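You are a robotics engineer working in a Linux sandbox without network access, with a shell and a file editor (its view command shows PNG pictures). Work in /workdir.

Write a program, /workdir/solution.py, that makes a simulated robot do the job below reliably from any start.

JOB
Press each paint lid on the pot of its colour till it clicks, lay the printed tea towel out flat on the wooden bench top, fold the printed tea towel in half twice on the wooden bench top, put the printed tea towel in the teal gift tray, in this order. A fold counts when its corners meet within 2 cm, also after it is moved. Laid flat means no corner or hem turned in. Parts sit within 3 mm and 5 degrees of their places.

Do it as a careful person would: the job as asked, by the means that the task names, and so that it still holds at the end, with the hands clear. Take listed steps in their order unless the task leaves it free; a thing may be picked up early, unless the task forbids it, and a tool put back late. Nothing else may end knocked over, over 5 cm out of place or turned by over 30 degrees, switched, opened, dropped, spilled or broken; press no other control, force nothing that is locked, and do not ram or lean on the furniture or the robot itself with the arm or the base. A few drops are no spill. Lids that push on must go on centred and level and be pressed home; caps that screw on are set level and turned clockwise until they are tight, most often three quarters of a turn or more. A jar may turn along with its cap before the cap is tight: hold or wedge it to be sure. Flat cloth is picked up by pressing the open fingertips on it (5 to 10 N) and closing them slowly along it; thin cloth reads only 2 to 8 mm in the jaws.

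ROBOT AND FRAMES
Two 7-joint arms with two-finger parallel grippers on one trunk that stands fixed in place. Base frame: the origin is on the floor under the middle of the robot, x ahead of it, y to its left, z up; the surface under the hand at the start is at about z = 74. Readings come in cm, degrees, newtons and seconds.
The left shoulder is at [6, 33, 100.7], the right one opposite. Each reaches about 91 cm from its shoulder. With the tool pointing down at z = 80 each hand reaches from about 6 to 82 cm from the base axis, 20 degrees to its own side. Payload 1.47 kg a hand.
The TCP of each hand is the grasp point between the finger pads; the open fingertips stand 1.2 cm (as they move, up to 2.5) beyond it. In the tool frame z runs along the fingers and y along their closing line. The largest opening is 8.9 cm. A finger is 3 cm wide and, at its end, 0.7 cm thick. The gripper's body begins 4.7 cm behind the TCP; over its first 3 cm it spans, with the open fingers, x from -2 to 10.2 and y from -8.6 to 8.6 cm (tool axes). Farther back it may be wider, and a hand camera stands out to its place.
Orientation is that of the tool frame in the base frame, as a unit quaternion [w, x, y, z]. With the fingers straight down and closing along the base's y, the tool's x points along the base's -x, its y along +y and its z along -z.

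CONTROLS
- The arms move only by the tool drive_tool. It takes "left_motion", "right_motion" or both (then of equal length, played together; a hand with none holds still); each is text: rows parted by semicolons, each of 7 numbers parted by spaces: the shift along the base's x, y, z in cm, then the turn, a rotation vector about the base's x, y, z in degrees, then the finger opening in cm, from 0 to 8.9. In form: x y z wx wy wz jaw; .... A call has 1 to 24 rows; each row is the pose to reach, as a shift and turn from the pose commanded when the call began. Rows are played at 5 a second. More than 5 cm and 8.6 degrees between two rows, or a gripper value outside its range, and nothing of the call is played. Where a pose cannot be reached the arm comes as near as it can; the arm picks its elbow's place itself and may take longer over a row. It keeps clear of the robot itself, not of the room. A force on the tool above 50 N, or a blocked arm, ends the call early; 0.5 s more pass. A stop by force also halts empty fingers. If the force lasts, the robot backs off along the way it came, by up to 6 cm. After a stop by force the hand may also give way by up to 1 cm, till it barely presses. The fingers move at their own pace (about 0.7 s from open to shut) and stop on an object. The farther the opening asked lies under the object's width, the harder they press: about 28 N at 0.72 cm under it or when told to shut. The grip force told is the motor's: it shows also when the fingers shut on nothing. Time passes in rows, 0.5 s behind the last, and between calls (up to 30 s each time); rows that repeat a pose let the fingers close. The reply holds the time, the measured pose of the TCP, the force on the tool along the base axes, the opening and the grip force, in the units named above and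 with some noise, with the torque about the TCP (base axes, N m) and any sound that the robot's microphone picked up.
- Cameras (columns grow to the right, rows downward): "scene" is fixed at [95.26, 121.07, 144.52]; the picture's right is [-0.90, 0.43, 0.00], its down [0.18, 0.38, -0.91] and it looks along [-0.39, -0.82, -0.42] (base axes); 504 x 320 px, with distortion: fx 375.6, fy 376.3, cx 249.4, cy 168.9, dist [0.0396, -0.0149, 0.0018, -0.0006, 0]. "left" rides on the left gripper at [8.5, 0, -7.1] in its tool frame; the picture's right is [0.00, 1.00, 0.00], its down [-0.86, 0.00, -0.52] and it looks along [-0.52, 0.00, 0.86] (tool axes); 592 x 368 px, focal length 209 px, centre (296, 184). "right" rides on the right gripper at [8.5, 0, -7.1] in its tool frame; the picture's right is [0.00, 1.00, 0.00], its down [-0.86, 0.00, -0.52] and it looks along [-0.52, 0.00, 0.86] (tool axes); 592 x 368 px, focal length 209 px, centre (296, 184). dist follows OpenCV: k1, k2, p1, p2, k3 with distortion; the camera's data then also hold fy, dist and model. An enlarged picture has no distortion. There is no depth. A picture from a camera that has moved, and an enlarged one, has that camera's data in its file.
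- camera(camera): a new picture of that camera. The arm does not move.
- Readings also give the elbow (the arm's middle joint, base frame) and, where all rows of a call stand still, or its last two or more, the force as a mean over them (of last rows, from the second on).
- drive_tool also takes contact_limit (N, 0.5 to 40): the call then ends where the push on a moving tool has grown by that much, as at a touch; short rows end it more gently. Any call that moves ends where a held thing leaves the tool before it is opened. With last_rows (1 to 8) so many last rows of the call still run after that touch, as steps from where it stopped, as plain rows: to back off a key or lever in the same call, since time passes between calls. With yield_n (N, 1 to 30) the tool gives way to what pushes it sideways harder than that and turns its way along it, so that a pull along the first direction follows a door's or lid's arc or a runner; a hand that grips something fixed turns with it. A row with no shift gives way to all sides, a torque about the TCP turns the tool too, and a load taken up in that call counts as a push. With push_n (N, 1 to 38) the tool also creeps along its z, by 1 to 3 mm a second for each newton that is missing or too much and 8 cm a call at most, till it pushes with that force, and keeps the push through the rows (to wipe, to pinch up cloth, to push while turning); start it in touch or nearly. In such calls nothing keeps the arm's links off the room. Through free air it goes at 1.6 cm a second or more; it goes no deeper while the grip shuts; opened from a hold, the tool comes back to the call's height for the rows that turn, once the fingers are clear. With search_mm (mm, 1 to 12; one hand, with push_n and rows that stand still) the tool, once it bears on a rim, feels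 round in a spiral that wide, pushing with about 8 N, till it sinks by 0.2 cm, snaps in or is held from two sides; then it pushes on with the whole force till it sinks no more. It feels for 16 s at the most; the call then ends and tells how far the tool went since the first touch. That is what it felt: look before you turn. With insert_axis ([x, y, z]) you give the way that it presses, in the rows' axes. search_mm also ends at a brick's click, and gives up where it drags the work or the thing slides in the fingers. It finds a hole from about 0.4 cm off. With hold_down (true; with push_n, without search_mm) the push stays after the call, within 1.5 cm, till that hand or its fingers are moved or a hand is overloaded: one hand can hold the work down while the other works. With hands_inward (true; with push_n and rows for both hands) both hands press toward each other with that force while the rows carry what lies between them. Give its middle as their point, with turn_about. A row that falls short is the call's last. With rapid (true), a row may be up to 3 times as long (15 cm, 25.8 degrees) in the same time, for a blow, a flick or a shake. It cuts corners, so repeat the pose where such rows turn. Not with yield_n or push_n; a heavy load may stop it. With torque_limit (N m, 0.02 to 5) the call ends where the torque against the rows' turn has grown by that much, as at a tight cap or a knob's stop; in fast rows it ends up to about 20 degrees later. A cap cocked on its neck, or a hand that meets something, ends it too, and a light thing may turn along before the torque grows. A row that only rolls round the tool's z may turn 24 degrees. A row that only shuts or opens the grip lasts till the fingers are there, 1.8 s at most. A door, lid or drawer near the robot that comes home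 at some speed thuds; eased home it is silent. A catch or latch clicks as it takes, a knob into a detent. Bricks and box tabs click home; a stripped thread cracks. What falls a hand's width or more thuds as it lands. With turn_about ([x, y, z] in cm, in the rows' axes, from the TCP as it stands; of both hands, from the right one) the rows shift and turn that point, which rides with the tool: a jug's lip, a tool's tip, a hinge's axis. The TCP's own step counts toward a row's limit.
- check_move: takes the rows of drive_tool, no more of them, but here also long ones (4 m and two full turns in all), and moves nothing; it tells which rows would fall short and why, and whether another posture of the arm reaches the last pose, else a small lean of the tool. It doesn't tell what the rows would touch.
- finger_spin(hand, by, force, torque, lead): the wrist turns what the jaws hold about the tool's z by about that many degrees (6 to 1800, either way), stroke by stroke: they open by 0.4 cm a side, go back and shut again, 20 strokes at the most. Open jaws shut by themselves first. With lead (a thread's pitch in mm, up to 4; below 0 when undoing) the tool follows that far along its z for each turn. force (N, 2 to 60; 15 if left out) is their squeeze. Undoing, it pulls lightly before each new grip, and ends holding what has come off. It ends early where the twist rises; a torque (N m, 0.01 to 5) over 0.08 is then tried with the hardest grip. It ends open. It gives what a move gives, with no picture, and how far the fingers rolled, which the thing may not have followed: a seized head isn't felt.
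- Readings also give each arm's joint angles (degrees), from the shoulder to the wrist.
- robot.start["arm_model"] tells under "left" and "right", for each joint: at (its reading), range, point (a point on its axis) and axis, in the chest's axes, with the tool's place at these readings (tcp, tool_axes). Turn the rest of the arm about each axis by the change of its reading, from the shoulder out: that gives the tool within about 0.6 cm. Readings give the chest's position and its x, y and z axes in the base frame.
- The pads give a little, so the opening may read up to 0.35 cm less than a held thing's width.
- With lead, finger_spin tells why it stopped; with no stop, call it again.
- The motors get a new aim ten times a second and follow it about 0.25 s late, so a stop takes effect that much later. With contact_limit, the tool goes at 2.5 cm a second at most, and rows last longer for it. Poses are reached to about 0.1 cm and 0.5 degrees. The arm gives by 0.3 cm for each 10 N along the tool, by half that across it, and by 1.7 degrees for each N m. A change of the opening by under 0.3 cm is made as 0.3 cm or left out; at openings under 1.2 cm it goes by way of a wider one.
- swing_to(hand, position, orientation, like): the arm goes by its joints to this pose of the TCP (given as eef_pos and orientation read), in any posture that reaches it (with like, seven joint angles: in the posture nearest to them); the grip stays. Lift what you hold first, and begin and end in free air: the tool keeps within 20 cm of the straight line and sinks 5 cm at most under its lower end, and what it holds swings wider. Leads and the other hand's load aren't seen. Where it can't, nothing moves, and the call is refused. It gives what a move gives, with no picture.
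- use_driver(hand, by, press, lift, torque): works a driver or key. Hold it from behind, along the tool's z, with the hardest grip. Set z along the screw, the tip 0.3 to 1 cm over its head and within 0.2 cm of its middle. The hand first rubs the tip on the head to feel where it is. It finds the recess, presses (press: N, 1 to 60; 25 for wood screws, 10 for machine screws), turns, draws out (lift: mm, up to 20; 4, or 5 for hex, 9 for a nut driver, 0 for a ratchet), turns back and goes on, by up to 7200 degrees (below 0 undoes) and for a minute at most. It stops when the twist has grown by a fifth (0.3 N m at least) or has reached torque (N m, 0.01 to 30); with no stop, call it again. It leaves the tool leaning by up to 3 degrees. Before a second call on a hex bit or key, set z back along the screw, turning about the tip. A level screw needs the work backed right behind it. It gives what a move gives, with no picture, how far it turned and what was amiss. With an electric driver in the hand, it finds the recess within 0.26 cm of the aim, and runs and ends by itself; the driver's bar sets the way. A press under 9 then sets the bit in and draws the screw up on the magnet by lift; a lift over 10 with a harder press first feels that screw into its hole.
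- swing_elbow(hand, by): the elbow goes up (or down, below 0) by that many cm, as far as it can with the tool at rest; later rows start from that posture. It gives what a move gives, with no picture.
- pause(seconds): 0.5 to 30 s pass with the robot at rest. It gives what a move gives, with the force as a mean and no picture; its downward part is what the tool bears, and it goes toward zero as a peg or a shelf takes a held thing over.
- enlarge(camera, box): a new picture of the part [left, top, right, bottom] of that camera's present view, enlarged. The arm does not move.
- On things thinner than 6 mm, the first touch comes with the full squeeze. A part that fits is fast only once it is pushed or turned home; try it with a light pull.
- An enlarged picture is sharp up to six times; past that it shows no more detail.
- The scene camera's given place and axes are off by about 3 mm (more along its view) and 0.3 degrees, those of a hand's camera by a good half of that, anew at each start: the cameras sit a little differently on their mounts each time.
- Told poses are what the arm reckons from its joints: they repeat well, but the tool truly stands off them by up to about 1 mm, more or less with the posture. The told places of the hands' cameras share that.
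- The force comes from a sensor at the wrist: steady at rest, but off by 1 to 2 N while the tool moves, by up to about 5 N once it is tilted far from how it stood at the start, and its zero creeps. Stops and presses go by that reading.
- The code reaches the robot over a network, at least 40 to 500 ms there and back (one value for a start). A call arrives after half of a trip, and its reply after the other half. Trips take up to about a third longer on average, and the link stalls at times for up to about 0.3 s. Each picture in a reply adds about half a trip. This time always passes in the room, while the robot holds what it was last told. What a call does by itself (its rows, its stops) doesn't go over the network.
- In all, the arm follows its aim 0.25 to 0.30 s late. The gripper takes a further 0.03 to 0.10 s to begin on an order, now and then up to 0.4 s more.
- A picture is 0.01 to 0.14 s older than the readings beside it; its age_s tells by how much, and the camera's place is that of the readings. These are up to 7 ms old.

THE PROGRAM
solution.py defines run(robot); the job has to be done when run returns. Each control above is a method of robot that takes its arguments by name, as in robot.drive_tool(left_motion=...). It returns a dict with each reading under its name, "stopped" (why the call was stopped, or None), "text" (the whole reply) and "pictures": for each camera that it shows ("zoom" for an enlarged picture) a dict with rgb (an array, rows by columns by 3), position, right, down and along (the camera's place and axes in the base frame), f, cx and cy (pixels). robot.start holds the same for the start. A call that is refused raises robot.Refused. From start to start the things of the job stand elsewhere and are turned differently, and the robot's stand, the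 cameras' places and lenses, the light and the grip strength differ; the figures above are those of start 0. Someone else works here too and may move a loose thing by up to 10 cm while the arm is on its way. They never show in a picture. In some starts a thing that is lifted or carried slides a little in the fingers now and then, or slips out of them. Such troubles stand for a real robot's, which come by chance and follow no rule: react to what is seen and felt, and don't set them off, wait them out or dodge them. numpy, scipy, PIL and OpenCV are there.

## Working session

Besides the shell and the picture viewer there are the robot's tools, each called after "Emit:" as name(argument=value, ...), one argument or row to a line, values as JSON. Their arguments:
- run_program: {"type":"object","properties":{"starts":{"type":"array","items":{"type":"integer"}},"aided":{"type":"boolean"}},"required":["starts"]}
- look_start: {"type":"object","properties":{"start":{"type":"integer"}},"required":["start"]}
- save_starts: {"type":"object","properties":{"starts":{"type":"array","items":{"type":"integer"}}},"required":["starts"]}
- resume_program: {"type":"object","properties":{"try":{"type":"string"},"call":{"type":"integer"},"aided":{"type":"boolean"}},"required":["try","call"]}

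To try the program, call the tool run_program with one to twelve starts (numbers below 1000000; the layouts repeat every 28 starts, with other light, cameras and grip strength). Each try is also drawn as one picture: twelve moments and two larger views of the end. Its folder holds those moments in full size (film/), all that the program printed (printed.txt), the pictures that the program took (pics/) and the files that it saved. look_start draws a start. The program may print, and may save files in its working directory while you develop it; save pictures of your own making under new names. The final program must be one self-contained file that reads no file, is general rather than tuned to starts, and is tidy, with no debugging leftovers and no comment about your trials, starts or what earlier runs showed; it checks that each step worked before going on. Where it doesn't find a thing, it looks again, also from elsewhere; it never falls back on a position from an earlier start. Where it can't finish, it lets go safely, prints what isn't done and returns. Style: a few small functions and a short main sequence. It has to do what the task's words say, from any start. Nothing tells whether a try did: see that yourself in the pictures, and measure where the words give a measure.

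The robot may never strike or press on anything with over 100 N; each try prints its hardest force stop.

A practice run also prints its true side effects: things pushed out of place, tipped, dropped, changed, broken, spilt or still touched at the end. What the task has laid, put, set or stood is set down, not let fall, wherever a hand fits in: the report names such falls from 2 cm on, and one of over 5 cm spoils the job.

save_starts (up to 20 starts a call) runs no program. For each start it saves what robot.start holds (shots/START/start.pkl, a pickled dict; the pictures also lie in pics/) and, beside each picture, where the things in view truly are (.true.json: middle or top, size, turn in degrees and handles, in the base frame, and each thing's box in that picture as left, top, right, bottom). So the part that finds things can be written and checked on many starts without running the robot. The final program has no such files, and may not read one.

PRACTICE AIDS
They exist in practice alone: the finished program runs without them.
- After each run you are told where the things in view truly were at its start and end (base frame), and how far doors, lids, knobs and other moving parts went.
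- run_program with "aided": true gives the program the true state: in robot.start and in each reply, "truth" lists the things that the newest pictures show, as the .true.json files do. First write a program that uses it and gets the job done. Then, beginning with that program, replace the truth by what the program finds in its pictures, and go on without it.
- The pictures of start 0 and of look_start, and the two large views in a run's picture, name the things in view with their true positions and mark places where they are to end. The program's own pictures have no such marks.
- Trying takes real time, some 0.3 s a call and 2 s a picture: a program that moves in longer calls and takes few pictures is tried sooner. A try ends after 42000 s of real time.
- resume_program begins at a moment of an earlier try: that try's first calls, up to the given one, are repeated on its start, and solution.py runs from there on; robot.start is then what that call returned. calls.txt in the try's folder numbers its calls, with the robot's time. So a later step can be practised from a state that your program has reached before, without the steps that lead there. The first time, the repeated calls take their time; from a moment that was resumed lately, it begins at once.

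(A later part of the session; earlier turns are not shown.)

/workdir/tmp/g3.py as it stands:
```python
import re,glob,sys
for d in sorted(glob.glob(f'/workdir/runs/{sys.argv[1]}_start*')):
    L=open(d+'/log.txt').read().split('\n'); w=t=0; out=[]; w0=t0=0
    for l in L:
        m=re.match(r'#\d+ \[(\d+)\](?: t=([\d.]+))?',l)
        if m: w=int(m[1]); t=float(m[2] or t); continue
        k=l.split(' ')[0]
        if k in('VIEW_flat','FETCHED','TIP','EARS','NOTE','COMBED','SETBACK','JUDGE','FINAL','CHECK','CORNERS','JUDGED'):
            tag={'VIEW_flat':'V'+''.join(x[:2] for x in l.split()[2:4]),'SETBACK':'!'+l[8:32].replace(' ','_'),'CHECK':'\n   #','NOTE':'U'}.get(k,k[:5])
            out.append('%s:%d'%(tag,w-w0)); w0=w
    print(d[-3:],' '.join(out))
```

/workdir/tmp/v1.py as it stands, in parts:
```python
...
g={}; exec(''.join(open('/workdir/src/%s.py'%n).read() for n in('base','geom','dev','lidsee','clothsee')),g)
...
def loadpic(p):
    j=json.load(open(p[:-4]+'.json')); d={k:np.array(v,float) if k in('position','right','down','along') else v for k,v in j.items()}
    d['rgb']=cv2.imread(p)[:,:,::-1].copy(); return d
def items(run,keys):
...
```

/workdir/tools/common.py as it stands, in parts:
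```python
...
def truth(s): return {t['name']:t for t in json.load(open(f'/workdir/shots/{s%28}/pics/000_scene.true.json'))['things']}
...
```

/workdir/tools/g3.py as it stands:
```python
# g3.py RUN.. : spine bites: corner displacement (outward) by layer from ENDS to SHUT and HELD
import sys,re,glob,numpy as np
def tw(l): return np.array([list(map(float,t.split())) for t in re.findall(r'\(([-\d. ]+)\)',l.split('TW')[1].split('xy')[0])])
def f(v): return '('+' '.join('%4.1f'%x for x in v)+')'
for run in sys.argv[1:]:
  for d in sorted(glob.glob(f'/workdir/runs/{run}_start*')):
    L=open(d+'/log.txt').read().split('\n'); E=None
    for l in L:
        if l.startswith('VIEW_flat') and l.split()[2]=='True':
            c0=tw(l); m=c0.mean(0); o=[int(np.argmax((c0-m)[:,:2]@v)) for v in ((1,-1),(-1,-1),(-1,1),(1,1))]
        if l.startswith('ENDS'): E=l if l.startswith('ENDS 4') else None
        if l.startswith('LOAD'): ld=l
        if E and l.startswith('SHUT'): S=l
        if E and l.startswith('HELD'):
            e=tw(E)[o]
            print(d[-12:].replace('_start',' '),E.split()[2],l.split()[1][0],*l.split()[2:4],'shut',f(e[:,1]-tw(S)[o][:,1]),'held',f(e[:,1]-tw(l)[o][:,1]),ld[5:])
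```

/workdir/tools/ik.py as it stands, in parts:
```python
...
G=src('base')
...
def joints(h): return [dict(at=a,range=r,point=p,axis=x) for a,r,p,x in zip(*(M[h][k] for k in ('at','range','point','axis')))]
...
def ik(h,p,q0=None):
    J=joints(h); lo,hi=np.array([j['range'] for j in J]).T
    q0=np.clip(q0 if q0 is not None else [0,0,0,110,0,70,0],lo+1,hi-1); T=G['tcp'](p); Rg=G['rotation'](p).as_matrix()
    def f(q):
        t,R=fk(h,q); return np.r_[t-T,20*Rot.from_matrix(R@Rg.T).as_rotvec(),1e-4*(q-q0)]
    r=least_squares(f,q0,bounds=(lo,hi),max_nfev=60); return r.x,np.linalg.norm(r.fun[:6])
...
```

```bash
cd /workdir; sed -n '/^def fold_across/,$p' src_042/cloth.py; cat src_042/devcloth.py | head -8; cat tools/fake.py
```

```text
def fold_across(bot, bench, scene):
    """Turns the left half over onto the right one, corners on corners."""
    arc = (25, 13, 0), (16, 12, 0), (10, 9, 0.4), (6, 7, 0.7)
    hold, ends = turn_over(bot, bench, scene, V["double"], (0, min(-12, bench.tray[1] - 38)), None, arc, 1.1)
    across = way_of(ends)
    middle = ends[0] + across * (V["along2"] - hold.length / 2) + right_of(across) * V["beyond2"]
    lay_edge(bot, hold, middle, across, 1, 0.88, V["release2"])
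    return bench.close_view(middle + Y * SHORT / 4)


def sweep(bot, pin, start, end, level, force):
    """The right hand holds the layers down, while the left one strokes their slack out from start to end."""
    yaw = nearest_turn(heading(end - start) + 90, 270, 180)
    now = levelled({"left": pose(end, level + 2.5, yaw), "right": pose(pin, level + 2.5, yaw)})
    now["left"][:2] = start
    carry(bot, {h: reachable(h, raised(p, 5)) for h, p in now.items()}, now, jaw=0)
    unloaded, forces = {h: bot.force(h)[2] for h in HANDS}, {"left": force, "right": 11}
    rises = dict.fromkeys(HANDS, -1.85)
    for _ in range(7):
        bot.play({h: [[0, 0, rise * part, 0, 0, 0, 0] for part in ((0.6, 0.8, 1) if rise < -1 else (1,))] for h, rise in rises.items()})
        excess = {h: (bot.force(h)[2] - unloaded[h]) / forces[h] - 1 for h in HANDS}
        log("PINS", *[vec(bot.force(h)[2] - unloaded[h], bot.pose(h)[2] - level) for h in HANDS])
        if max(map(abs, excess.values())) < 0.3:
            break
        rises = {h: np.clip(excess[h] * forces[h] / 18, -0.3, 0.6) for h in HANDS}
    bot.play({"left": [[*shift, 0, 0, 0, 0, 0] for shift in np.linspace((0, 0), end - start, int(norm(end - start)) + 2)[1:]]})
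    carry(bot, {h: reachable(h, raised(bot.pose(h), 4)) for h in HANDS})
    zoom(bot, ["left"], "swept")
    log("SWEPT", TW())


def peer(bot, hand, corner, out):
    carry(bot, over(hand, corner + 3 * out, 12, nearest_turn(heading(-out), 180)), over(hand, corner + 3 * out, 6.5, nearest_turn(heading(-out), 180)), jaw=OPEN)
    bot.look(hand, (216, 150, 376, 250))
    log("PEER", TW())
    carry(bot, over(hand, corner, 14, bot.pose(hand)[3]))


def smooth(bot, bench, scene):
    ends = scene.ends(scene.axis(X), 1)
    along = way_of(ends)
    out = right_of(along)
    sweep(bot, ends[1] + 3.5 * along - 5 * out, ends[0] - 5 * along - 2.6 * out, ends[0] + 0.3 * along - 2.6 * out, TOP, V["sweep"])
    scene = bench.close_view(ends[0] - 3 * along - 9.5 * out, 270)
    log("JUDGE", TW())
    peer(bot, "right", scene.corner(along, out), unit(along + out))
    return scene


def put_in_tray(bot, bench, scene):
    """Lifts the folded towel by its last fold and draws it into the tray over the far wall."""
    hold, across = take_edge(bot, bench, scene, V["spine"]), bench.tray_way
    start, angle, far = hold.ends.mean(0), heading(way_of(hold.ends)), right_of(across)
    way = (0, 0, 11), (0, 0.05, 17), (0.1, 0.3, 21), (0.5, 0.7, 22), (1, 1, 22)
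    carry(bot, *(hold.poses(start + (bench.tray + 11.5 * far - start) * gone, toward(angle + (90 - angle) * turned), -1, z) for gone, turned, z in way), step=3.5)
    bot.look("scene"); log("HUNG", TW())
    descent = (11.5, 17.5), (6, 16), (1.5, 12.5), (-2.3, 8), (-5.3, 5.5)
    carry(bot, *(hold.poses(bench.tray + far * ahead - across, across, -1, z) for ahead, z in descent), step=2)
    lay_edge(bot, hold, bench.tray - 9.6 * far - across, across, -1, 1.1, LEAVE)


def let_go(bot, bench):
    """Lays down in the lane whatever the hands still hold, and lifts them clear."""
    for h in HANDS:
        bot.relax(h)
    holding = [h for h in HANDS if bot.jaw[h] == 0 and bot.width(h) > 0.08]
    if holding and max(bot.pose(h)[2] for h in holding) > TOP + 8:
        middle = np.mean([bot.pose(h)[:2] for h in HANDS], 0)
        spread = {h: (bot.pose(h)[:2] - middle) * min(1, 45 / apart(bot)) for h in HANDS}
        bot.follow({h: [reachable(h, pose(vec(bench.edge + ahead, bench.lane + 3) + spread[h], TOP + height, bot.pose(h)[3]))
                        for ahead, height in ((16, 42), (36, 25), (36, 5))] for h in HANDS})
    bot.fingers(HANDS, 4)
    for h in sorted(HANDS, key=lambda h: -bot.pose(h)[0]):
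        clear = raised(bot.pose(h), max(0, TOP + 14 - bot.pose(h)[2]))
        bot.go(h, *(reachable(h, clear + vec(0, SIDE[h] * aside, 0, 0, 0, 0)) for aside in (0, 10)))


V.update(double=DOUBLE_EDGE, spine=SPINE)


def pack_towel(bot, bench, scene=None):
    scene = scene or flatten(bot, bench)
    finish(bot, bench, fold_along(bot, bench, scene))


def tray_view(bot, bench):
    carry(bot, over("left", bench.tray + (5, 1), 22, 90) | over("right", (bench.edge + 20, bench.tray[1] - 40), 24), jaw=OPEN)
    scene = Scene(bot.look("left"), TOP + 0.9, (bench.tray - 18, bench.tray + 18), 0.1)
    log("INTRAY", TW())
    return scene


def smooth_in_tray(bot, bench):
    """Strokes the slack that the lift has left in the top layer out along the hems, one fingertip holding down behind the other."""
    carry(bot, over("right", bot.pose("right")[:2] - 8 * Y, 16, bot.pose("right")[3]))
    scene = tray_view(bot, bench)
    ends = scene.ends(scene.axis(bench.tray_way), -1)
    along, out = way_of(ends), right_of(way_of(ends))
    for pin in (1.5, 7.5):
        bite = Bite(ends[0] - 3 * along + pin * out, out, heading(along))
        if bench.has_room(bite, 8.5):
            stroke(bot, {"left": bite}, np.arange(3.5, 8.6, 0.5), 0, 0.9, V["inch"], (6, 3, 1.5), True)
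            bot.play({"left": [[0, 0, rise, 0, 0, 0, OPEN] for rise in (1, 4)]})
            bot.look("left"); log("INCHED", TW())
    scene = tray_view(bot, bench)


def finish(bot, bench, scene):
    scene = fold_across(bot, bench, scene)
    log("JUDGE", TW())
    GROSS2()
    put_in_tray(bot, bench, scene)
    smooth_in_tray(bot, bench)


V = {"beyond1": (-0.7, 1.0), "beyond2": 0.3, "along2": 1.2, "aside1": 0.3, "sweep": 4, "inch": 10, "low1": 0.8}


def TW():
    t = TRUTH.get("printed tea towel", {})
    if "own_corners" not in t:
"""Kinematic stand-in for the robot: catches coding slips and row-limit refusals before a real try."""
import sys; sys.path.insert(0,'/workdir/tools')
from common import *
from scipy.spatial.transform import Rotation as Rot
class Fake:
    class Refused(Exception): pass
    def __init__(s,k):
        s.start=start(k); s.start['truth']=list(truth(k).values()); s.st=dict(s.start); s.t=0
    def drive_tool(s,**kw):
        st=dict(s.st); lim=3 if kw.get('rapid') else 1
        for h in('left','right'):
            if h+'_motion' not in kw: continue
            rows=np.array([[float(v) for v in r.split()] for r in kw[h+'_motion'].split(';')])
            assert len(rows)<=24 and rows[:,6].min()>=0 and rows[:,6].max()<=8.9
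            pr=np.zeros(7)
            for r in rows:
                assert np.linalg.norm(r[:3]-pr[:3])<=5*lim,(h,r,pr)
                assert np.degrees((Rot.from_rotvec(r[3:6],degrees=True)*Rot.from_rotvec(pr[3:6],degrees=True).inv()).magnitude())<=8.6*lim,(h,r,pr)
                j=list(st[h+'_joint angles']); j[6]+=(1 if h=='left' else -1)*(Rot.from_rotvec(r[3:6],degrees=True)*Rot.from_rotvec(pr[3:6],degrees=True).inv()).as_rotvec(degrees=True)[2]; st[h+'_joint angles']=j
                pr=r
            st[h+'_eef_pos']=list(np.array(st[h+'_eef_pos'])+pr[:3])
            w,x,y,z=st[h+'_orientation']; q=(Rot.from_rotvec(pr[3:6],degrees=True)*Rot.from_quat([x,y,z,w])).as_quat(); st[h+'_orientation']=[q[3],*q[:3]]
            st[h+'_width']=max(pr[6],0.3)
        s.t+=len(rows)*.2+.8; st['time_s']=s.t; s.st=st
        return st
    def swing_elbow(s,**k): return s.st
    def swing_to(s,**k): return s.st
    def _pic(s,camera):
        return dict(s.start['pictures'][camera])
    def camera(s,camera): return {'pictures':{camera:s._pic(camera)}}
    def enlarge(s,camera,box): return {'pictures':{'zoom':s._pic(camera)}}
```

```bash
cd /workdir
cat > tmp/k1.py <<'E'
import sys; sys.path.insert(0,'/workdir/tools')
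from ik import *
print([j['range'] for j in joints('right')]); print([j['range'] for j in joints('left')])
P=G['pose']
for h,yaws,s in (('right',(90,180,270),1),('left',(90,180,270),-1)):
  for x,z in ((45,102),(40,95),(50,100)):
    for yaw in yaws:
        q=None; worst=0
        for t in np.linspace(0,1,16):
            p=P((x,-s*(25-25*t)),z,180+(yaw-180)*t,(0,s*90*t)); q,e=ik(h,p,q); worst=max(worst,e)
        print(h,x,z,yaw,q.round(0),round(worst,2))
for k in range(28):
    T=truth(k); xn=T['wooden bench top']['top'][0]-40; ty=T['towel tray']['top'][1]; lane=np.clip(0,ty-45,ty-39)
    print(k,np.round(np.array(T['printed tea towel']['centre'][:2])-(xn,lane)),[tuple(np.round(np.array(v.get('centre',v.get('top'))[:2])-(xn,lane)).astype(int).tolist()) for n,v in T.items() if n.endswith('paint lid')])
E
python tmp/k1.py
```

```text
[[-175.0, 175.0], [-116.0, 118.0], [-175.0, 175.0], [-3.0, 181.0], [-175.0, 175.0], [-95.0, 178.0], [-175.0, 175.0]]
[[-175.0, 175.0], [-116.0, 118.0], [-175.0, 175.0], [-3.0, 181.0], [-175.0, 175.0], [-95.0, 178.0], [-175.0, 175.0]]
right 45 102 90 [ 10.   4.   0. 137.  98.  84.  39.] 0.0
right 45 102 180 [ 15.   4.  -5. 137.  98.  84. -51.] 0.0
right 45 102 270 [  21.    4.  -12.  137.   98.   85. -141.] 0.0
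right 40 95 90 [ 14.   8.  -3. 146. 100.  86.  26.] 0.0
right 40 95 180 [ 22.   8. -11. 146. 100.  87. -64.] 0.0
right 40 95 270 [  32.    8.  -21.  146.  101.   88. -154.] 0.0
right 50 100 90 [  4.  14.   5. 127.  96.  84.  38.] 0.0
right 50 100 180 [  6.  14.   3. 127.  96.  84. -52.] 0.0
right 50 100 270 [   7.   14.    1.  127.   97.   84. -142.] 0.0
left 45 102 90 [  21.    4.  -12.  137.   98.   85. -141.] 0.0
left 45 102 180 [ 15.   4.  -5. 137.  98.  84. -51.] 0.0
left 45 102 270 [ 10.   4.   0. 137.  98.  84.  39.] 0.0
left 40 95 90 [  32.    8.  -21.  146.  101.   88. -154.] 0.0
left 40 95 180 [ 22.   8. -12. 146. 100.  87. -64.] 0.0
left 40 95 270 [ 14.   8.  -3. 146. 100.  86.  26.] 0.0
left 50 100 90 [   7.   14.    1.  127.   97.   84. -142.] 0.0
left 50 100 180 [  6.  14.   3. 127.  96.  84. -52.] 0.0
left 50 100 270 [  4.  14.   5. 127.  96.  84.  38.] 0.0
0 [42. 46.] [(20, -50), (18, -32), (17, -41), (17, -17), (6, -48), (4, -37)]
1 [45. 48.] [(10, -41), (25, -54), (1, -35), (12, -50), (18, -36), (11, -25)]
2 [41. 47.] [(4, -38), (16, -21), (5, -19), (10, -34), (21, -36), (8, -50)]
3 [41. 47.] [(13, -54), (3, -24), (25, -20), (9, -31), (18, -47), (13, -14)]
4 [40. 46.] [(30, -53), (18, -54), (8, -43), (24, -25), (23, -37), (15, -44)]
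5 [42. 46.] [(9, -51), (18, -41), (21, -53), (6, -17), (18, -15)]
6 [41. 46.] [(29, -51), (8, -37), (7, -55), (4, -47), (16, -32), (16, -14)]
7 [42. 46.] [(29, -51), (9, -25), (16, -53), (18, -34), (8, -33), (4, -43)]
8 [42. 45.] [(7, -53), (22, -40), (8, -26), (17, -53), (21, -19), (5, -35)]
9 [41. 45.] [(22, -43), (26, -19), (2, -49), (18, -28), (19, -56), (11, -53)]
10 [40. 42.] [(11, -56), (6, -26), (20, -57), (30, -21), (2, -45), (2, -35)]
11 [39. 48.] [(18, -27), (5, -38), (18, -50), (12, -27), (10, -52), (10, -18)]
12 [41. 42.] [(5, -48), (19, -13), (13, -47), (36, -52), (14, -22), (1, -40)]
13 [41. 41.] [(22, -55), (0, -29), (8, -46), (9, -27), (7, -53), (10, -37)]
14 [42. 48.] [(23, -55), (3, -47), (25, -22), (9, -55), (18, -41), (11, -44)]
15 [44. 49.] [(14, -11), (14, -30), (4, -48), (20, -39), (15, -49), (2, -30)]
16 [42. 45.] [(25, -56), (1, -29), (13, -55), (19, -15), (22, -49), (3, -42)]
17 [41. 49.] [(14, -52), (22, -22), (9, -37), (7, -54), (22, -37), (18, -46)]
18 [40. 45.] [(21, -18), (20, -38), (4, -33), (7, -52), (13, -43), (21, -55)]
19 [42. 45.] [(14, -55), (22, -36), (18, -19), (0, -36), (22, -53), (11, -20)]
20 [40. 39.] [(16, -38), (5, -56), (23, -36), (21, -45), (4, -39), (1, -48)]
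21 [43. 47.] [(2, -35), (8, -51), (21, -32), (9, -18), (22, -41), (34, -54)]
22 [40. 46.] [(10, -21), (22, -42), (12, -28), (20, -57), (27, -52), (9, -45)]
23 [41. 46.] [(2, -28), (29, -50), (3, -48), (14, -16), (24, -42), (11, -25)]
24 [41. 45.] [(21, -34), (5, -55), (8, -38), (27, -53), (5, -32), (14, -52)]
25 [44. 48.] [(22, -42), (8, -24), (15, -42), (17, -53), (9, -55), (8, -45)]
26 [41. 43.] [(5, -40), (22, -33), (26, -14), (9, -33), (10, -19), (3, -56)]
27 [43. 48.] [(2, -24), (11, -45), (4, -44), (20, -42), (20, -33), (34, -51)]
```

```bash
cd /workdir; python tmp/v1.py | cut -c1-150
```

```text
616 1 pairs 1.4 1.3 stars 12 8 area 905 [[[2.6, 2.0], [1.0, -0.5]], [[1.1, 0.7], [2.9, -1.6]]] z 1.3 303_right
616 2 D 2.1 stars 5 4 area 470 [[[1.6, 2.4], [0.6, -0.3]]] z 0.4 331_right
616 T D 6.8 stars 5 4 area 445 [[[-2.5, 1.8], [0.1, 0.6]]] z 0.8 378_left
616 1 pairs 1.1 0.5 stars 13 8 area 905 [[[2.8, 1.9], [1.2, -0.5]], [[1.1, 0.5], [2.8, -2.0]]] z 0.7 514_right
616 2 D 27.2 stars 6 3 area 505 [[[0.1, 1.2]]] z 0.6 542_right
616 1 pairs 0.9 1.3 stars 12 8 area 905 [[[1.8, 1.4], [0.1, -1.0]], [[0.8, 0.9], [2.4, -1.5]]] z 0.1 732_right
616 2 D 1.4 stars 6 4 area 455 [[[1.8, 2.6], [0.7, -0.2]]] z 1.7 760_right
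616 T D 3.6 stars 6 4 area 424 [[[-0.5, 1.8]]] z 0.9 804_left
618 1 pairs 1.4 0.4 stars 13 8 area 897 [[[2.2, 2.6], [0.7, 0.0]], [[0.1, 0.5], [1.9, -1.8]]] z 0.7 324_right
618 2 D 13.9 stars 6 3 area 471 [[]] z 1.4 353_right
618 1 pairs 1.0 1.5 stars 11 8 area 879 [[[1.0, 0.5]], [[0.8, 1.2], [2.4, -1.3]]] z 1.0 539_right
618 2 D 1.7 stars 7 4 area 465 [[[1.8, 1.9], [0.4, -0.7]]] z 1.8 567_right
618 T D 3.3 stars 6 4 area 434 [[[-1.7, 2.7], [0.8, 1.1]]] z 2.2 612_left
619 1 pairs 0.8 1.0 stars 11 8 area 870 [[[1.0, 0.4]], [[1.5, -0.1]]] z 1.2 300_right
619 2 D 3.1 stars 8 4 area 459 [[[1.6, 2.2], [0.5, -0.5]]] z 1.0 328_right
619 T D 3.9 stars 5 4 area 403 [[[-1.0, 2.7], [1.2, 0.8]]] z 0.5 375_left
619 1 pairs 0.5 2.1 stars 10 8 area 884 [[[1.5, 0.5]], [[2.3, 0.9]]] z 0.1 507_right
619 2 D 2.0 stars 7 4 area 463 [[[1.9, 1.6], [0.4, -0.9]]] z 2.1 549_right
619 T D 1.9 stars 7 4 area 442 [[[-0.9, 1.9], [1.2, -0.1]]] z 2.6 593_left
622 1 pairs 1.5 1.1 stars 13 8 area 890 [[[1.9, 2.2], [0.3, -0.3]], [[0.6, 0.4], [2.4, -1.9]]] z 1.3 314_right
622 2 D 2.4 stars 4 4 area 451 [[[1.4, 2.8], [0.2, 0.2]]] z 1.2 343_right
622 T D 2.8 stars 7 4 area 417 [[[-2.3, 2.3], [0.2, 0.8]]] z 1.7 390_left
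622 1 pairs 0.9 0.2 stars 10 8 area 898 [[[1.4, 2.7], [0.1, 0.1]], [[1.3, -0.1]]] z 1.1 548_right
622 2 D 1.4 stars 5 4 area 458 [[[0.7, 2.4], [-0.5, -0.3]]] z 0.8 577_right
622 T D 2.3 stars 5 4 area 440 [[[-2.2, 1.6], [0.3, -0.0]]] z 0.5 622_left
622 1 pairs 2.1 0.8 stars 10 8 area 899 [[[2.8, 1.6], [1.6, -1.1]], [[2.2, 0.4]]] z 0.9 781_right
622 2 D 1.6 stars 6 4 area 468 [[[1.0, 2.5], [0.1, -0.4]]] z 0.8 810_right
622 T D 2.8 stars 6 4 area 453 [[[-2.1, 1.6], [0.5, 0.3]]] z 0.9 855_left
625 1 pairs 1.5 1.9 stars 10 8 area 895 [[[1.5, 1.8], [-0.1, -0.6]], [[0.5, 1.3], [2.3, -1.1]]] z 1.3 303_right
625 2 D 2.5 stars 9 4 area 465 [[[1.0, 3.0], [0.3, 0.1]]] z 0.9 331_right
625 T D 4.6 stars 8 4 area 442 [[[-0.0, 2.6]]] z 0.6 378_left
625 1 pairs 1.4 0.7 stars 14 8 area 901 [[[2.5, 0.9], [0.9, -1.6]], [[0.5, 0.7], [2.3, -1.6]]] z 0.6 600_right
625 2 D 2.4 stars 5 4 area 451 [[[2.8, -0.4]]] z 2.0 629_right
625 T D 2.3 stars 6 4 area 456 [[[-1.5, 2.2], [1.2, 0.8]]] z 1.7 674_left
626 1 pairs 0.8 1.6 stars 14 8 area 909 [[[1.6, 1.8], [0.2, -0.8]], [[0.8, 1.9], [2.7, -0.2]]] z 0.5 324_right
626 2 D 1.1 stars 7 4 area 476 [[[1.1, 3.2], [0.3, 0.4]]] z 1.5 354_right
626 T D 2.4 stars 8 4 area 454 [[[-0.6, 0.8]]] z 1.7 401_left
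627 1 pairs 0.3 1.1 stars 11 8 area 876 [[[2.1, 2.6], [0.9, -0.1]], [[1.7, 0.3]]] z 0.3 388_right
627 1 pairs 1.2 1.5 stars 11 8 area 892 [[[2.2, 1.9], [0.7, -0.6]], [[1.3, 0.1]]] z 1.3 634_right
627 2 D 2.5 stars 7 4 area 473 [[[1.2, 2.5], [0.1, -0.3]]] z 0.6 662_right
627 T D 3.7 stars 6 4 area 470 [[[-2.7, 1.6], [-0.1, 0.0]]] z 0.8 708_left
631 1 pairs 0.7 0.9 stars 13 8 area 905 [[[2.1, 2.3], [0.6, -0.3]], [[0.3, 0.7], [2.1, -1.6]]] z 1.3 306_right
631 2 D 2.4 stars 4 4 area 469 [[[1.4, 3.0], [0.2, 0.4]]] z 0.9 335_right
631 T D 3.1 stars 5 4 area 421 [[[-2.6, 2.2], [-0.2, 0.4]]] z 1.2 381_left
631 1 pairs 0.8 0.9 stars 10 8 area 898 [[[1.2, 0.4]], [[1.8, 0.1]]] z 0.5 517_right
631 2 D 2.9 stars 6 4 area 461 [[[1.5, 1.9], [-0.2, -0.4]]] z 1.3 559_right
631 T D 3.0 stars 6 4 area 404 [[[-2.0, 2.0], [0.4, 0.3]]] z 1.1 604_left
632 1 pairs 1.7 1.1 stars 12 8 area 898 [[[2.2, 1.7], [0.6, -0.8]], [[-0.3, 0.9], [1.5, -1.5]]] z 0.5 493_right
632 2 D 1.9 stars 4 4 area 458 [[[1.5, 2.2], [0.3, -0.5]]] z 2.1 520_right
632 T D 1.7 stars 4 4 area 432 [[[-2.4, 1.6], [0.3, 0.2]]] z 2.0 565_left
632 1 pairs 0.2 1.3 stars 14 8 area 898 [[[1.4, 1.7], [-0.3, -0.6]], [[0.1, 0.9], [1.7, -1.6]]] z 0.1 829_right
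632 2 D 0.5 stars 6 4 area 444 [[[1.3, 3.0], [0.2, -0.0]]] z 1.4 857_right
632 T D 2.8 stars 7 4 area 433 [[[-2.9, 1.7], [-0.1, 0.4]]] z 1.6 902_left
634 1 pairs 1.4 1.0 stars 11 8 area 892 [[[1.3, 0.5]], [[1.5, 0.6]]] z 0.1 548_right
634 2 D 2.0 stars 8 4 area 469 [[[2.5, 1.5], [1.3, -1.2]]] z 2.3 574_right
635 1 pairs 1.6 0.8 stars 13 8 area 916 [[[1.6, 2.6], [0.5, -0.2]], [[0.0, 1.1], [2.2, -0.9]]] z 0.5 312_right
635 1 pairs 0.8 3.0 stars 14 8 area 918 [[[2.0, 2.3], [0.7, -0.4]], [[2.0, 2.7]]] z 1.2 474_right
635 2 D 4.1 stars 6 4 area 484 [[[1.3, 3.1], [0.3, 0.3]]] z 0.6 502_right
639 1 pairs 1.1 3.0 stars 10 8 area 875 [[[2.3, 2.2], [0.8, -0.2]], [[0.6, 1.3], [2.4, -1.1]]] z 0.5 390_right
639 2 D 3.3 stars 6 4 area 457 [[[1.2, 2.8], [0.1, 0.1]]] z 1.1 419_right
639 1 pairs 1.7 0.9 stars 10 8 area 874 [[[0.7, 0.5]], [[1.8, 0.3]]] z 1.2 588_right
639 2 D 1.5 stars 8 4 area 458 [[[1.7, 2.2], [-0.0, -0.2]]] z 1.1 617_right
639 T D 1.6 stars 6 4 area 425 [[[1.3, 2.3]]] z 2.4 663_left
```

```bash
cd /workdir; grep -h "SETBACK" runs/053_start*/log.txt | sort | uniq -c | sort -rn; python tmp/g7.py; python tools/../tmp/g3.py 053 | tail -30
```

```text
      5 SETBACK gross fold 2 ['finish', 'GROSS2']
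      4 SETBACK no two opposite corners found ['spread', 'take_diagonal']
      3 SETBACK red the fingers did not get the lid
      3 SETBACK gross fold 1 ['fold_along', 'GROSS']
      2 SETBACK yellow the lid sits askew in the fingers
      2 SETBACK the fingers did not get the corner ['spread', 'take_ear']
      2 SETBACK red the lid sits askew in the fingers
      1 SETBACK the towel is not to be seen ['finish', 'corner_gap', 'corner_below', 'corner', 'points']
      1 SETBACK the edge is out of shape ['finish', 'fold_across', 'turn_over', 'take_edge']
      1 SETBACK stopped in row 9 (left hand): the arm was blocked (forearm on something outside); the commanded pose is now the measured one ['spread', 'comb_out', 'set_down', 'carry']
      1 SETBACK stopped in row 8 (left hand): the held thing left the tool; the commanded pose is now the measured one ['spread', 'take_ear', 'lay_diagonal', 'carry']
      1 SETBACK stopped in row 1 (right hand): the held thing left the tool; the commanded pose is now the measured one ['spread', 'pull_taut', 'carry']
      1 SETBACK stopped in row 1 (left hand): the held thing left the tool; the commanded pose is now the measured one ['spread', 'pull_taut', 'carry']
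      1 SETBACK orange the pot is not to be seen
      1 SETBACK orange the lid slipped out
      1 SETBACK orange the lid sits askew in the fingers
      1 SETBACK green the lid sits askew in the fingers
      1 SETBACK blue the lid sits askew in the fingers
      1 SETBACK black the lid sits askew in the fingers
      1 SETBACK a hand fell short ['finish', 'fold_across', 'close_view', 'carry']
54
0.259 bias 0.00 out 0.13 ('m', 0.05, 1)
0.264 bias 0.00 out 0.13 ('b', 0.05, 1)
0.266 bias 0.00 out 0.11 ('m', 0.06, 0)
0.267 bias 0.07 out 0.09 ('b', 0.06, 0)
0.268 bias 0.14 out 0.09 ('c', 0.05, 0)
0.269 bias 0.00 out 0.11 ('b', 0.05, 0)
0.269 bias 0.00 out 0.09 ('c', 0.03, 1)
0.269 bias -0.00 out 0.11 ('m', 0.05, 0)
0.274 bias -0.02 out 0.13 ('m', 0.04, 1)
0.275 bias 0.00 out 0.13 ('a', 0.04, 1)
632 J true 0.4 gauge 0.57 / 0.76 [0.4 0.4] excess [0.11, 0.15] [0.04, 0.04]
622 J true 1.1 gauge 1.62 / 1.93 [1.3 0.9] excess [0.13, 0.14] [0.05, 0.03]
626 J true 1.2 gauge 1.58 / 1.84 [0.9 1.3] excess [0.12, 0.16] [0.04, 0.08]
639 J true 1.3 gauge 1.54 / 1.70 [1.  1.2] excess [0.11, 0.12] [0.03, 0.02]
622 J true 1.6 gauge 1.59 / 1.87 [1.  1.2] excess [0.07, 0.07] [0.0, 0.05]
616 J true 1.6 gauge 2.36 / 2.44 [1.8 1.5] excess [0.15, 0.14] [0.05, 0.03]
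618 J true 1.6 gauge 1.96 / 2.05 [1.7 1.1] excess [0.13, 0.13] [0.0, 0.04]
632 J true 1.6 gauge 1.76 / 1.70 [1.2 1.3] excess [0.12, 0.12] [0.02, 0.02]
632 I true 1.7 gauge 1.90 / 2.10 [1.4 1.3] excess [0.1, 0.11] [0.0, 0.03]
619 J true 2.0 gauge 1.76 / 2.06 [0.8 1.6] excess [0.12, 0.14] [0.03, 0.04]
616 J true 2.0 gauge 2.44 / 2.44 [2.  1.4] excess [0.1, 0.08] [0.0, 0.0]
619 I true 2.1 gauge 1.84 / 2.02 [1.2 1.4] excess [0.11, 0.12] [0.02, 0.03]
631 J true 2.3 gauge 3.08 / 3.91 [2.8 1.3] excess [0.12, 0.1] [0.0, 0.04]
626 I true 2.3 gauge 2.88 / 2.41 [0.7 2.8] excess [0.13, 0.11] [0.07, 0.0]
622 J true 2.3 gauge 3.13 / 3.49 [2.8 1.4] excess [0.1, 0.09] [0.0, 0.03]
622 I true 2.4 gauge 3.56 / 3.34 [2.8 2.2] excess [0.07, 0.08] [0.0, 0.0]
625 J true 2.5 gauge 2.12 / 2.08 [1.2 1.7] excess [0.08, 0.07] [0.01, 0.0]
627 J true 2.5 gauge 2.41 / 2.49 [1.7 1.7] excess [0.05, 0.06] [0.01, 0.01]
622 I true 2.8 gauge 3.38 / 3.23 [2.8 1.9] excess [0.02, 0.03] [0.0, 0.0]
619 J true 3.1 gauge 1.15 / 1.68 [0.9 0.7] excess [0.17, 0.18] [0.06, 0.07]
631 I true 3.1 gauge 3.50 / 3.10 [2.1 2.8] excess [0.05, 0.09] [0.0, 0.0]
631 J true 3.2 gauge 2.02 / 2.32 [1.8 1. ] excess [0.15, 0.16] [0.04, 0.09]
631 I true 3.2 gauge 2.48 / 2.15 [1.7 1.8] excess [0.13, 0.11] [0.06, 0.04]
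635 J true 3.5 gauge 3.56 / 3.43 [2.2 2.8] excess [0.05, 0.03] [0.0, 0.0]
618 I true 3.8 gauge 2.48 / 2.42 [1.9 1.6] excess [-0.06, -0.01] [0.0, 0.0]
627 I true 3.9 gauge 3.13 / 3.18 [2.8 1.4] excess [0.03, -0.01] [0.0, 0.0]
616 I true 7.0 gauge 2.92 / 3.29 [2.8 0.8] excess [-0.23, -0.19] [0.0, 0.01]
   #:0 VFaNo:6 FETCH:179 TIP:258 TIP:248 EARS:156 EARS:235 !the_fingers_did_not_get_:0 VFaNo:30
626 !red_the_fingers_did_not_:26 
   #:288 VFaNo:10 FETCH:145 TIP:161 EARS:201 EARS:114 U:151 COMBE:85 VFa90:11 U:86 COMBE:82 VTr90:7 CORNE:128 JUDGE:263 JUDGE:257 FINAL:610 
   #:0 VFaNo:6 FETCH:199 TIP:163 EARS:149 U:96 COMBE:68 VFa90:6 U:71 COMBE:65 VFa90:6 U:68 COMBE:55 VTr90:9 CORNE:107 !gross_fold_1_['fold_alon:0 
   #:17 VFaNo:5 TIP:154 EARS:153 U:136 COMBE:95 VFa22:9 U:94 COMBE:80 VFa90:11 U:97 COMBE:85 VTr90:10 CORNE:139 !gross_fold_1_['fold_alon:0 
   #:5 VFaNo:6 TIP:194 TIP:257 EARS:204 EARS:246 U:155 COMBE:119 VFaNo:14
627 !red_the_fingers_did_not_:26 !yellow_the_lid_sits_aske:60 !blue_the_lid_sits_askew_:108 
   #:122 VFaNo:5 FETCH:145 TIP:131 TIP:225 EARS:188 U:109 COMBE:96 VFa90:6 U:60 COMBE:69 VTr90:8 CORNE:240 !the_edge_is_out_of_shape:9 
   #:6 VFaNo:5 TIP:187 TIP:262 TIP:235 TIP:281 !no_two_opposite_corners_:58 VFaNo:8 TIP:397 TIP:225 EARS:125 U:81 COMBE:65 VFa90:5 U:55 COMBE:50 VTr90:5 CORNE:84 JUDGE:213 JUDGE:145 FINAL:434 
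   #:0 VFaNo:5 FETCH:159 TIP:147 EARS:166 U:118 COMBE:104 VFa90:8
631 
   #:328 VFaNo:5 FETCH:171 TIP:131 EARS:174 EARS:92 U:124 COMBE:79 VTr90:6 U:85 COMBE:65 VTr90:9 CORNE:146 JUDGE:204 JUDGE:245 FINAL:582 
   #:0 VFaNo:5 FETCH:177 TIP:176 EARS:127 U:86 COMBE:85 VFa90:6 U:67 COMBE:62 VTr90:6 CORNE:104 JUDGE:222 JUDGE:116 FINAL:431 
   #:0 VFaNo:5 FETCH:241 TIP:230 TIP:246 TIP:243 TIP:206 EARS:178 U:124 COMBE:93 VFa90:10
632 !red_the_lid_sits_askew_i:33 !red_the_fingers_did_not_:24 !orange_the_lid_slipped_o:383 !orange_the_pot_is_not_to:39 !black_the_lid_sits_askew:123 
   #:100 VFaNo:6 FETCH:193 TIP:186 EARS:155 EARS:164 U:109 COMBE:87 VFa90:9 U:87 COMBE:98 VTr90:8 CORNE:181 JUDGE:261 JUDGE:269 FINAL:486 
   #:0 VFaNo:6 FETCH:161 TIP:147 EARS:150 U:79 COMBE:68 VFa90:6 !stopped_in_row_1_(left_h:52 VFaFa:42 TIP:162 TIP:211 EARS:153 EARS:169 !the_fingers_did_not_get_:0 VFaNo:31 TIP:149 EARS:174 U:99 COMBE:93 VFa90:6 U:78 COMBE:68 VTr90:7 CORNE:138 JUDGE:245 JUDGE:270 !the_towel_is_not_to_be_s:484 
   #:6 VFaNo:5
634 !green_the_lid_sits_askew:105 
   #:180 VFaNo:5 FETCH:166 TIP:106 EARS:110 EARS:196 EARS:72 U:116 COMBE:101 VFaNo:6 TIP:162 EARS:157 U:96 COMBE:107 VFa90:6 U:75 !stopped_in_row_9_(left_h:78 VFaFa:43 TIP:161 EARS:157 U:108 COMBE:97 VFa90:7 !stopped_in_row_1_(right_:83 VFaFa:81 TIP:233 TIP:196 EARS:152 U:79 COMBE:79 VTr90:5 U:62 COMBE:63 VTr90:5 CORNE:81 JUDGE:145 JUDGE:167 !gross_fold_2_['finish',_:0 
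   #:4 VFaNo:4 TIP:153 EARS:139 U:93 COMBE:88 VFaNo:14 TIP:137 EARS:143 U:111 COMBE:90 VFaNo:6 TIP:145 EARS:134 EARS:163 U:119 COMBE:105 VFaNo:13
635 
   #:290 VFaNo:6 FETCH:150 TIP:147 EARS:174 U:112 COMBE:86 VFa90:6 U:103 COMBE:97 VTr90:6 CORNE:178 !a_hand_fell_short_['fini:226 
   #:8 VFaNo:6 TIP:217 TIP:130 EARS:192 U:127 COMBE:114 VTr90:8 U:76 COMBE:98 VFa90:7 U:94 COMBE:85 VTr90:9 CORNE:129 JUDGE:216 JUDGE:153 !gross_fold_2_['finish',_:0 
   #:5 VFaNo:5 TIP:325 EARS:112 EARS:161 EARS:84 U:109 COMBE:77 VFa90:9 U:63 COMBE:72 VTr90:8 CORNE:150 !gross_fold_1_['fold_alon:0 
   #:20 VFaNo:6 TIP:489 TIP:263 TIP:260 !no_two_opposite_corners_:61 VFaNo:9
639 !orange_the_lid_sits_aske:150 
   #:199 VFaNo:6 FETCH:147 TIP:158 TIP:260 EARS:174 EARS:164 EARS:60 U:82 COMBE:68 VFa90:6 U:62 COMBE:80 VFa90:8 U:71 COMBE:97 VTr90:8 CORNE:159 JUDGE:245 JUDGE:223 !gross_fold_2_['finish',_:0 
   #:5 VFaNo:4 TIP:202 TIP:257 TIP:185 EARS:114 U:84 COMBE:78 VFa90:6 U:62 COMBE:58 VTr90:6 CORNE:90 JUDGE:149 JUDGE:156 FINAL:455 
   #:0 VFaNo:6 FETCH:173 TIP:411 TIP:228 !no_two_opposite_corners_:309 VFaNo:9
```

```bash
cd /workdir; cat > tmp/v2.py <<'E'
import sys; sys.path.insert(0,'/workdir/tmp')
from v1 import *
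def wc(pic,c,w):
    r,gg,b=g['shades'](pic['rgb'])
    brown=(r>4.3)&(abs(r-b-c)<w)&(abs(r-gg-0.63*(r-b))<0.05)
    if not brown.any(): return (9,9,0)
    wood=brown&(r-b>np.percentile((r-b)[brown],80)-0.12)
    return np.median((r-b)[wood]),np.median(b[wood]),wood.mean()
prev=None; n=0
for s,l,pic,T,p in items('053',('OUTLINE','INTRAY','ENDS','TAILS','FOLDED','VIEW_flat')):
    a,b=wc(pic,.35,.3),wc(pic,.45,.22); n+=1
    if abs(a[0]-b[0])>0.02 or abs(a[1]-b[1])>0.05 or l.startswith('OUTLINE') and 'left' in p: print(s,l[:7],os.path.basename(p),np.round(a,2),np.round(b,2))
print(n)
E
python tmp/v2.py 2>&1 | tail -70
```

```text
616 OUTLINE 381_left.png [0.36 4.31 0.27] [0.36 4.31 0.27]
616 OUTLINE 404_left.png [0.33 4.23 0.14] [0.33 4.24 0.14]
616 OUTLINE 806_left.png [0.36 4.37 0.29] [0.36 4.37 0.29]
616 OUTLINE 829_left.png [0.34 4.16 0.09] [0.34 4.16 0.09]
618 OUTLINE 614_left.png [0.36 4.42 0.28] [0.36 4.42 0.28]
618 OUTLINE 636_left.png [0.34 4.34 0.12] [0.34 4.34 0.12]
619 OUTLINE 377_left.png [0.37 4.49 0.3 ] [0.37 4.49 0.3 ]
619 OUTLINE 400_left.png [0.36 4.23 0.11] [0.36 4.22 0.1 ]
619 OUTLINE 595_left.png [0.37 4.54 0.31] [0.37 4.54 0.31]
619 OUTLINE 616_left.png [0.35 4.22 0.13] [0.35 4.22 0.13]
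622 OUTLINE 392_left.png [0.39 4.05 0.19] [0.39 4.05 0.19]
622 OUTLINE 414_left.png [0.35 4.1  0.03] [0.35 4.1  0.03]
622 OUTLINE 624_left.png [0.39 4.03 0.16] [0.39 4.03 0.16]
622 OUTLINE 646_left.png [0.36 4.12 0.05] [0.36 4.12 0.05]
622 OUTLINE 857_left.png [0.39 4.05 0.18] [0.39 4.05 0.18]
622 OUTLINE 879_left.png [0.34 4.12 0.05] [0.34 4.12 0.05]
625 OUTLINE 380_left.png [0.36 4.54 0.17] [0.36 4.54 0.17]
625 OUTLINE 402_left.png [0.3  4.23 0.05] [0.3  4.24 0.05]
625 OUTLINE 676_left.png [0.36 4.52 0.19] [0.36 4.52 0.18]
625 OUTLINE 698_left.png [0.3  4.19 0.05] [0.3  4.19 0.05]
626 OUTLINE 403_left.png [0.36 4.4  0.19] [0.36 4.4  0.19]
626 OUTLINE 425_left.png [0.31 4.25 0.07] [0.31 4.25 0.06]
627 OUTLINE 710_left.png [0.38 4.3  0.29] [0.38 4.3  0.29]
627 OUTLINE 732_left.png [0.34 4.16 0.07] [0.34 4.16 0.07]
631 OUTLINE 383_left.png [0.37 4.4  0.26] [0.37 4.4  0.26]
631 OUTLINE 406_left.png [0.34 4.26 0.1 ] [0.34 4.27 0.1 ]
631 OUTLINE 606_left.png [0.37 4.4  0.26] [0.37 4.4  0.26]
631 OUTLINE 629_left.png [0.34 4.35 0.13] [0.34 4.36 0.13]
632 OUTLINE 567_left.png [0.37 4.48 0.19] [0.37 4.48 0.19]
632 OUTLINE 589_left.png [0.33 4.33 0.11] [0.33 4.34 0.11]
632 OUTLINE 904_left.png [0.37 4.51 0.21] [0.37 4.51 0.21]
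639 OUTLINE 665_left.png [0.36 4.35 0.22] [0.36 4.35 0.22]
639 OUTLINE 687_left.png [0.34 4.16 0.07] [0.34 4.15 0.07]
378
```

```bash
cd /workdir; grep -n -B6 "towel is not to be seen" runs/053_start632/log.txt | cut -c1-220; ls runs/053_start632/pics | grep -E "^9[0-3]" ; cat > tmp/v3.py <<'E'
import sys; sys.path.insert(0,'/workdir/tmp')
from v1 import *
exec(open('tmp/v2.py').read().split('prev=')[0].split('import *\n')[1])
d='/workdir/runs/053_start632'
G=g['white_balance'](loadpic(d+'/pics/000_left.png'))
for p in sorted(glob.glob(d+'/pics/9[0-3]*_left.png')):
    pic=loadpic(p); pic['rgb']=np.uint8(np.minimum(pic['rgb']*G,255))
    print(p,np.round(wc(pic,.35,.3),2),np.round(wc(pic,.45,.22),2))
E
python tmp/v3.py
```

```text
1166-#860 [6235] t=1719.0  l n=5 [46.51, 29.84, 74.75, 179.54, 0.23, -0.12] F[-1.4, -0.9, 6.5] w0.00 j7=-1 |   ['stops so far: 1, the hardest at 50 N']
1167-#861 [6242] t=1720.9  l n=5 [46.51, 30.24, 74.68, 179.54, 0.34, -0.12] F[-1.0, -1.0, 5.5] w0.00 j7=-2 |   ['stops so far: 1, the hardest at 50 N']
1168-#862 [6248] t=1722.2  l n=2 [46.34, 30.28, 79.38, 179.54, 0.23, -0.0] F[-1.0, -0.1, -0.4] w0.00 j7=2 |   ['stops so far: 1, the hardest at 50 N']
1169-PROBES [0.01, 1.0] 0.34 [0.37, 0.39, 0.37, 0.39, 0.39, 0.35, 0.28] TW (47.7 30.7 1.5) (45.2 29.5 0.5) (47.9 29.3 0.6) (48.1 29.9 1.0) xy 2.9 xyz 3.0 open 0.24 top 3.6
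1170-#863 [6249] t=1723.6  l n=2 [41.34, 30.3, 81.99, 179.54, -0.11, 0.23] F[-0.5, -0.6, -0.6] w8.88 j7=8 |   ['stops so far: 1, the hardest at 50 N']
1171-#864 [6249] PIC 144 left [[47.7, 30.7, 75.5], [45.2, 29.5, 74.5], [47.9, 29.3, 74.6], [48.1, 29.9, 75.0]] 0.24 77.6
1172:SETBACK the towel is not to be seen ['finish', 'corner_gap', 'corner_below', 'corner', 'points']
902_left.json
902_left.png
904_left.json
904_left.png
926_left.json
926_left.png
935_left.json
935_left.png
936_right.json
936_right.png
/workdir/runs/053_start632/pics/902_left.png [0.4  4.56 0.21] [0.4  4.56 0.2 ]
/workdir/runs/053_start632/pics/904_left.png [0.37 4.51 0.21] [0.37 4.51 0.21]
/workdir/runs/053_start632/pics/926_left.png [0.06 5.42 0.24] [0.33 4.17 0.04]
/workdir/runs/053_start632/pics/935_left.png [0.37 4.62 0.23] [0.37 4.62 0.22]
```

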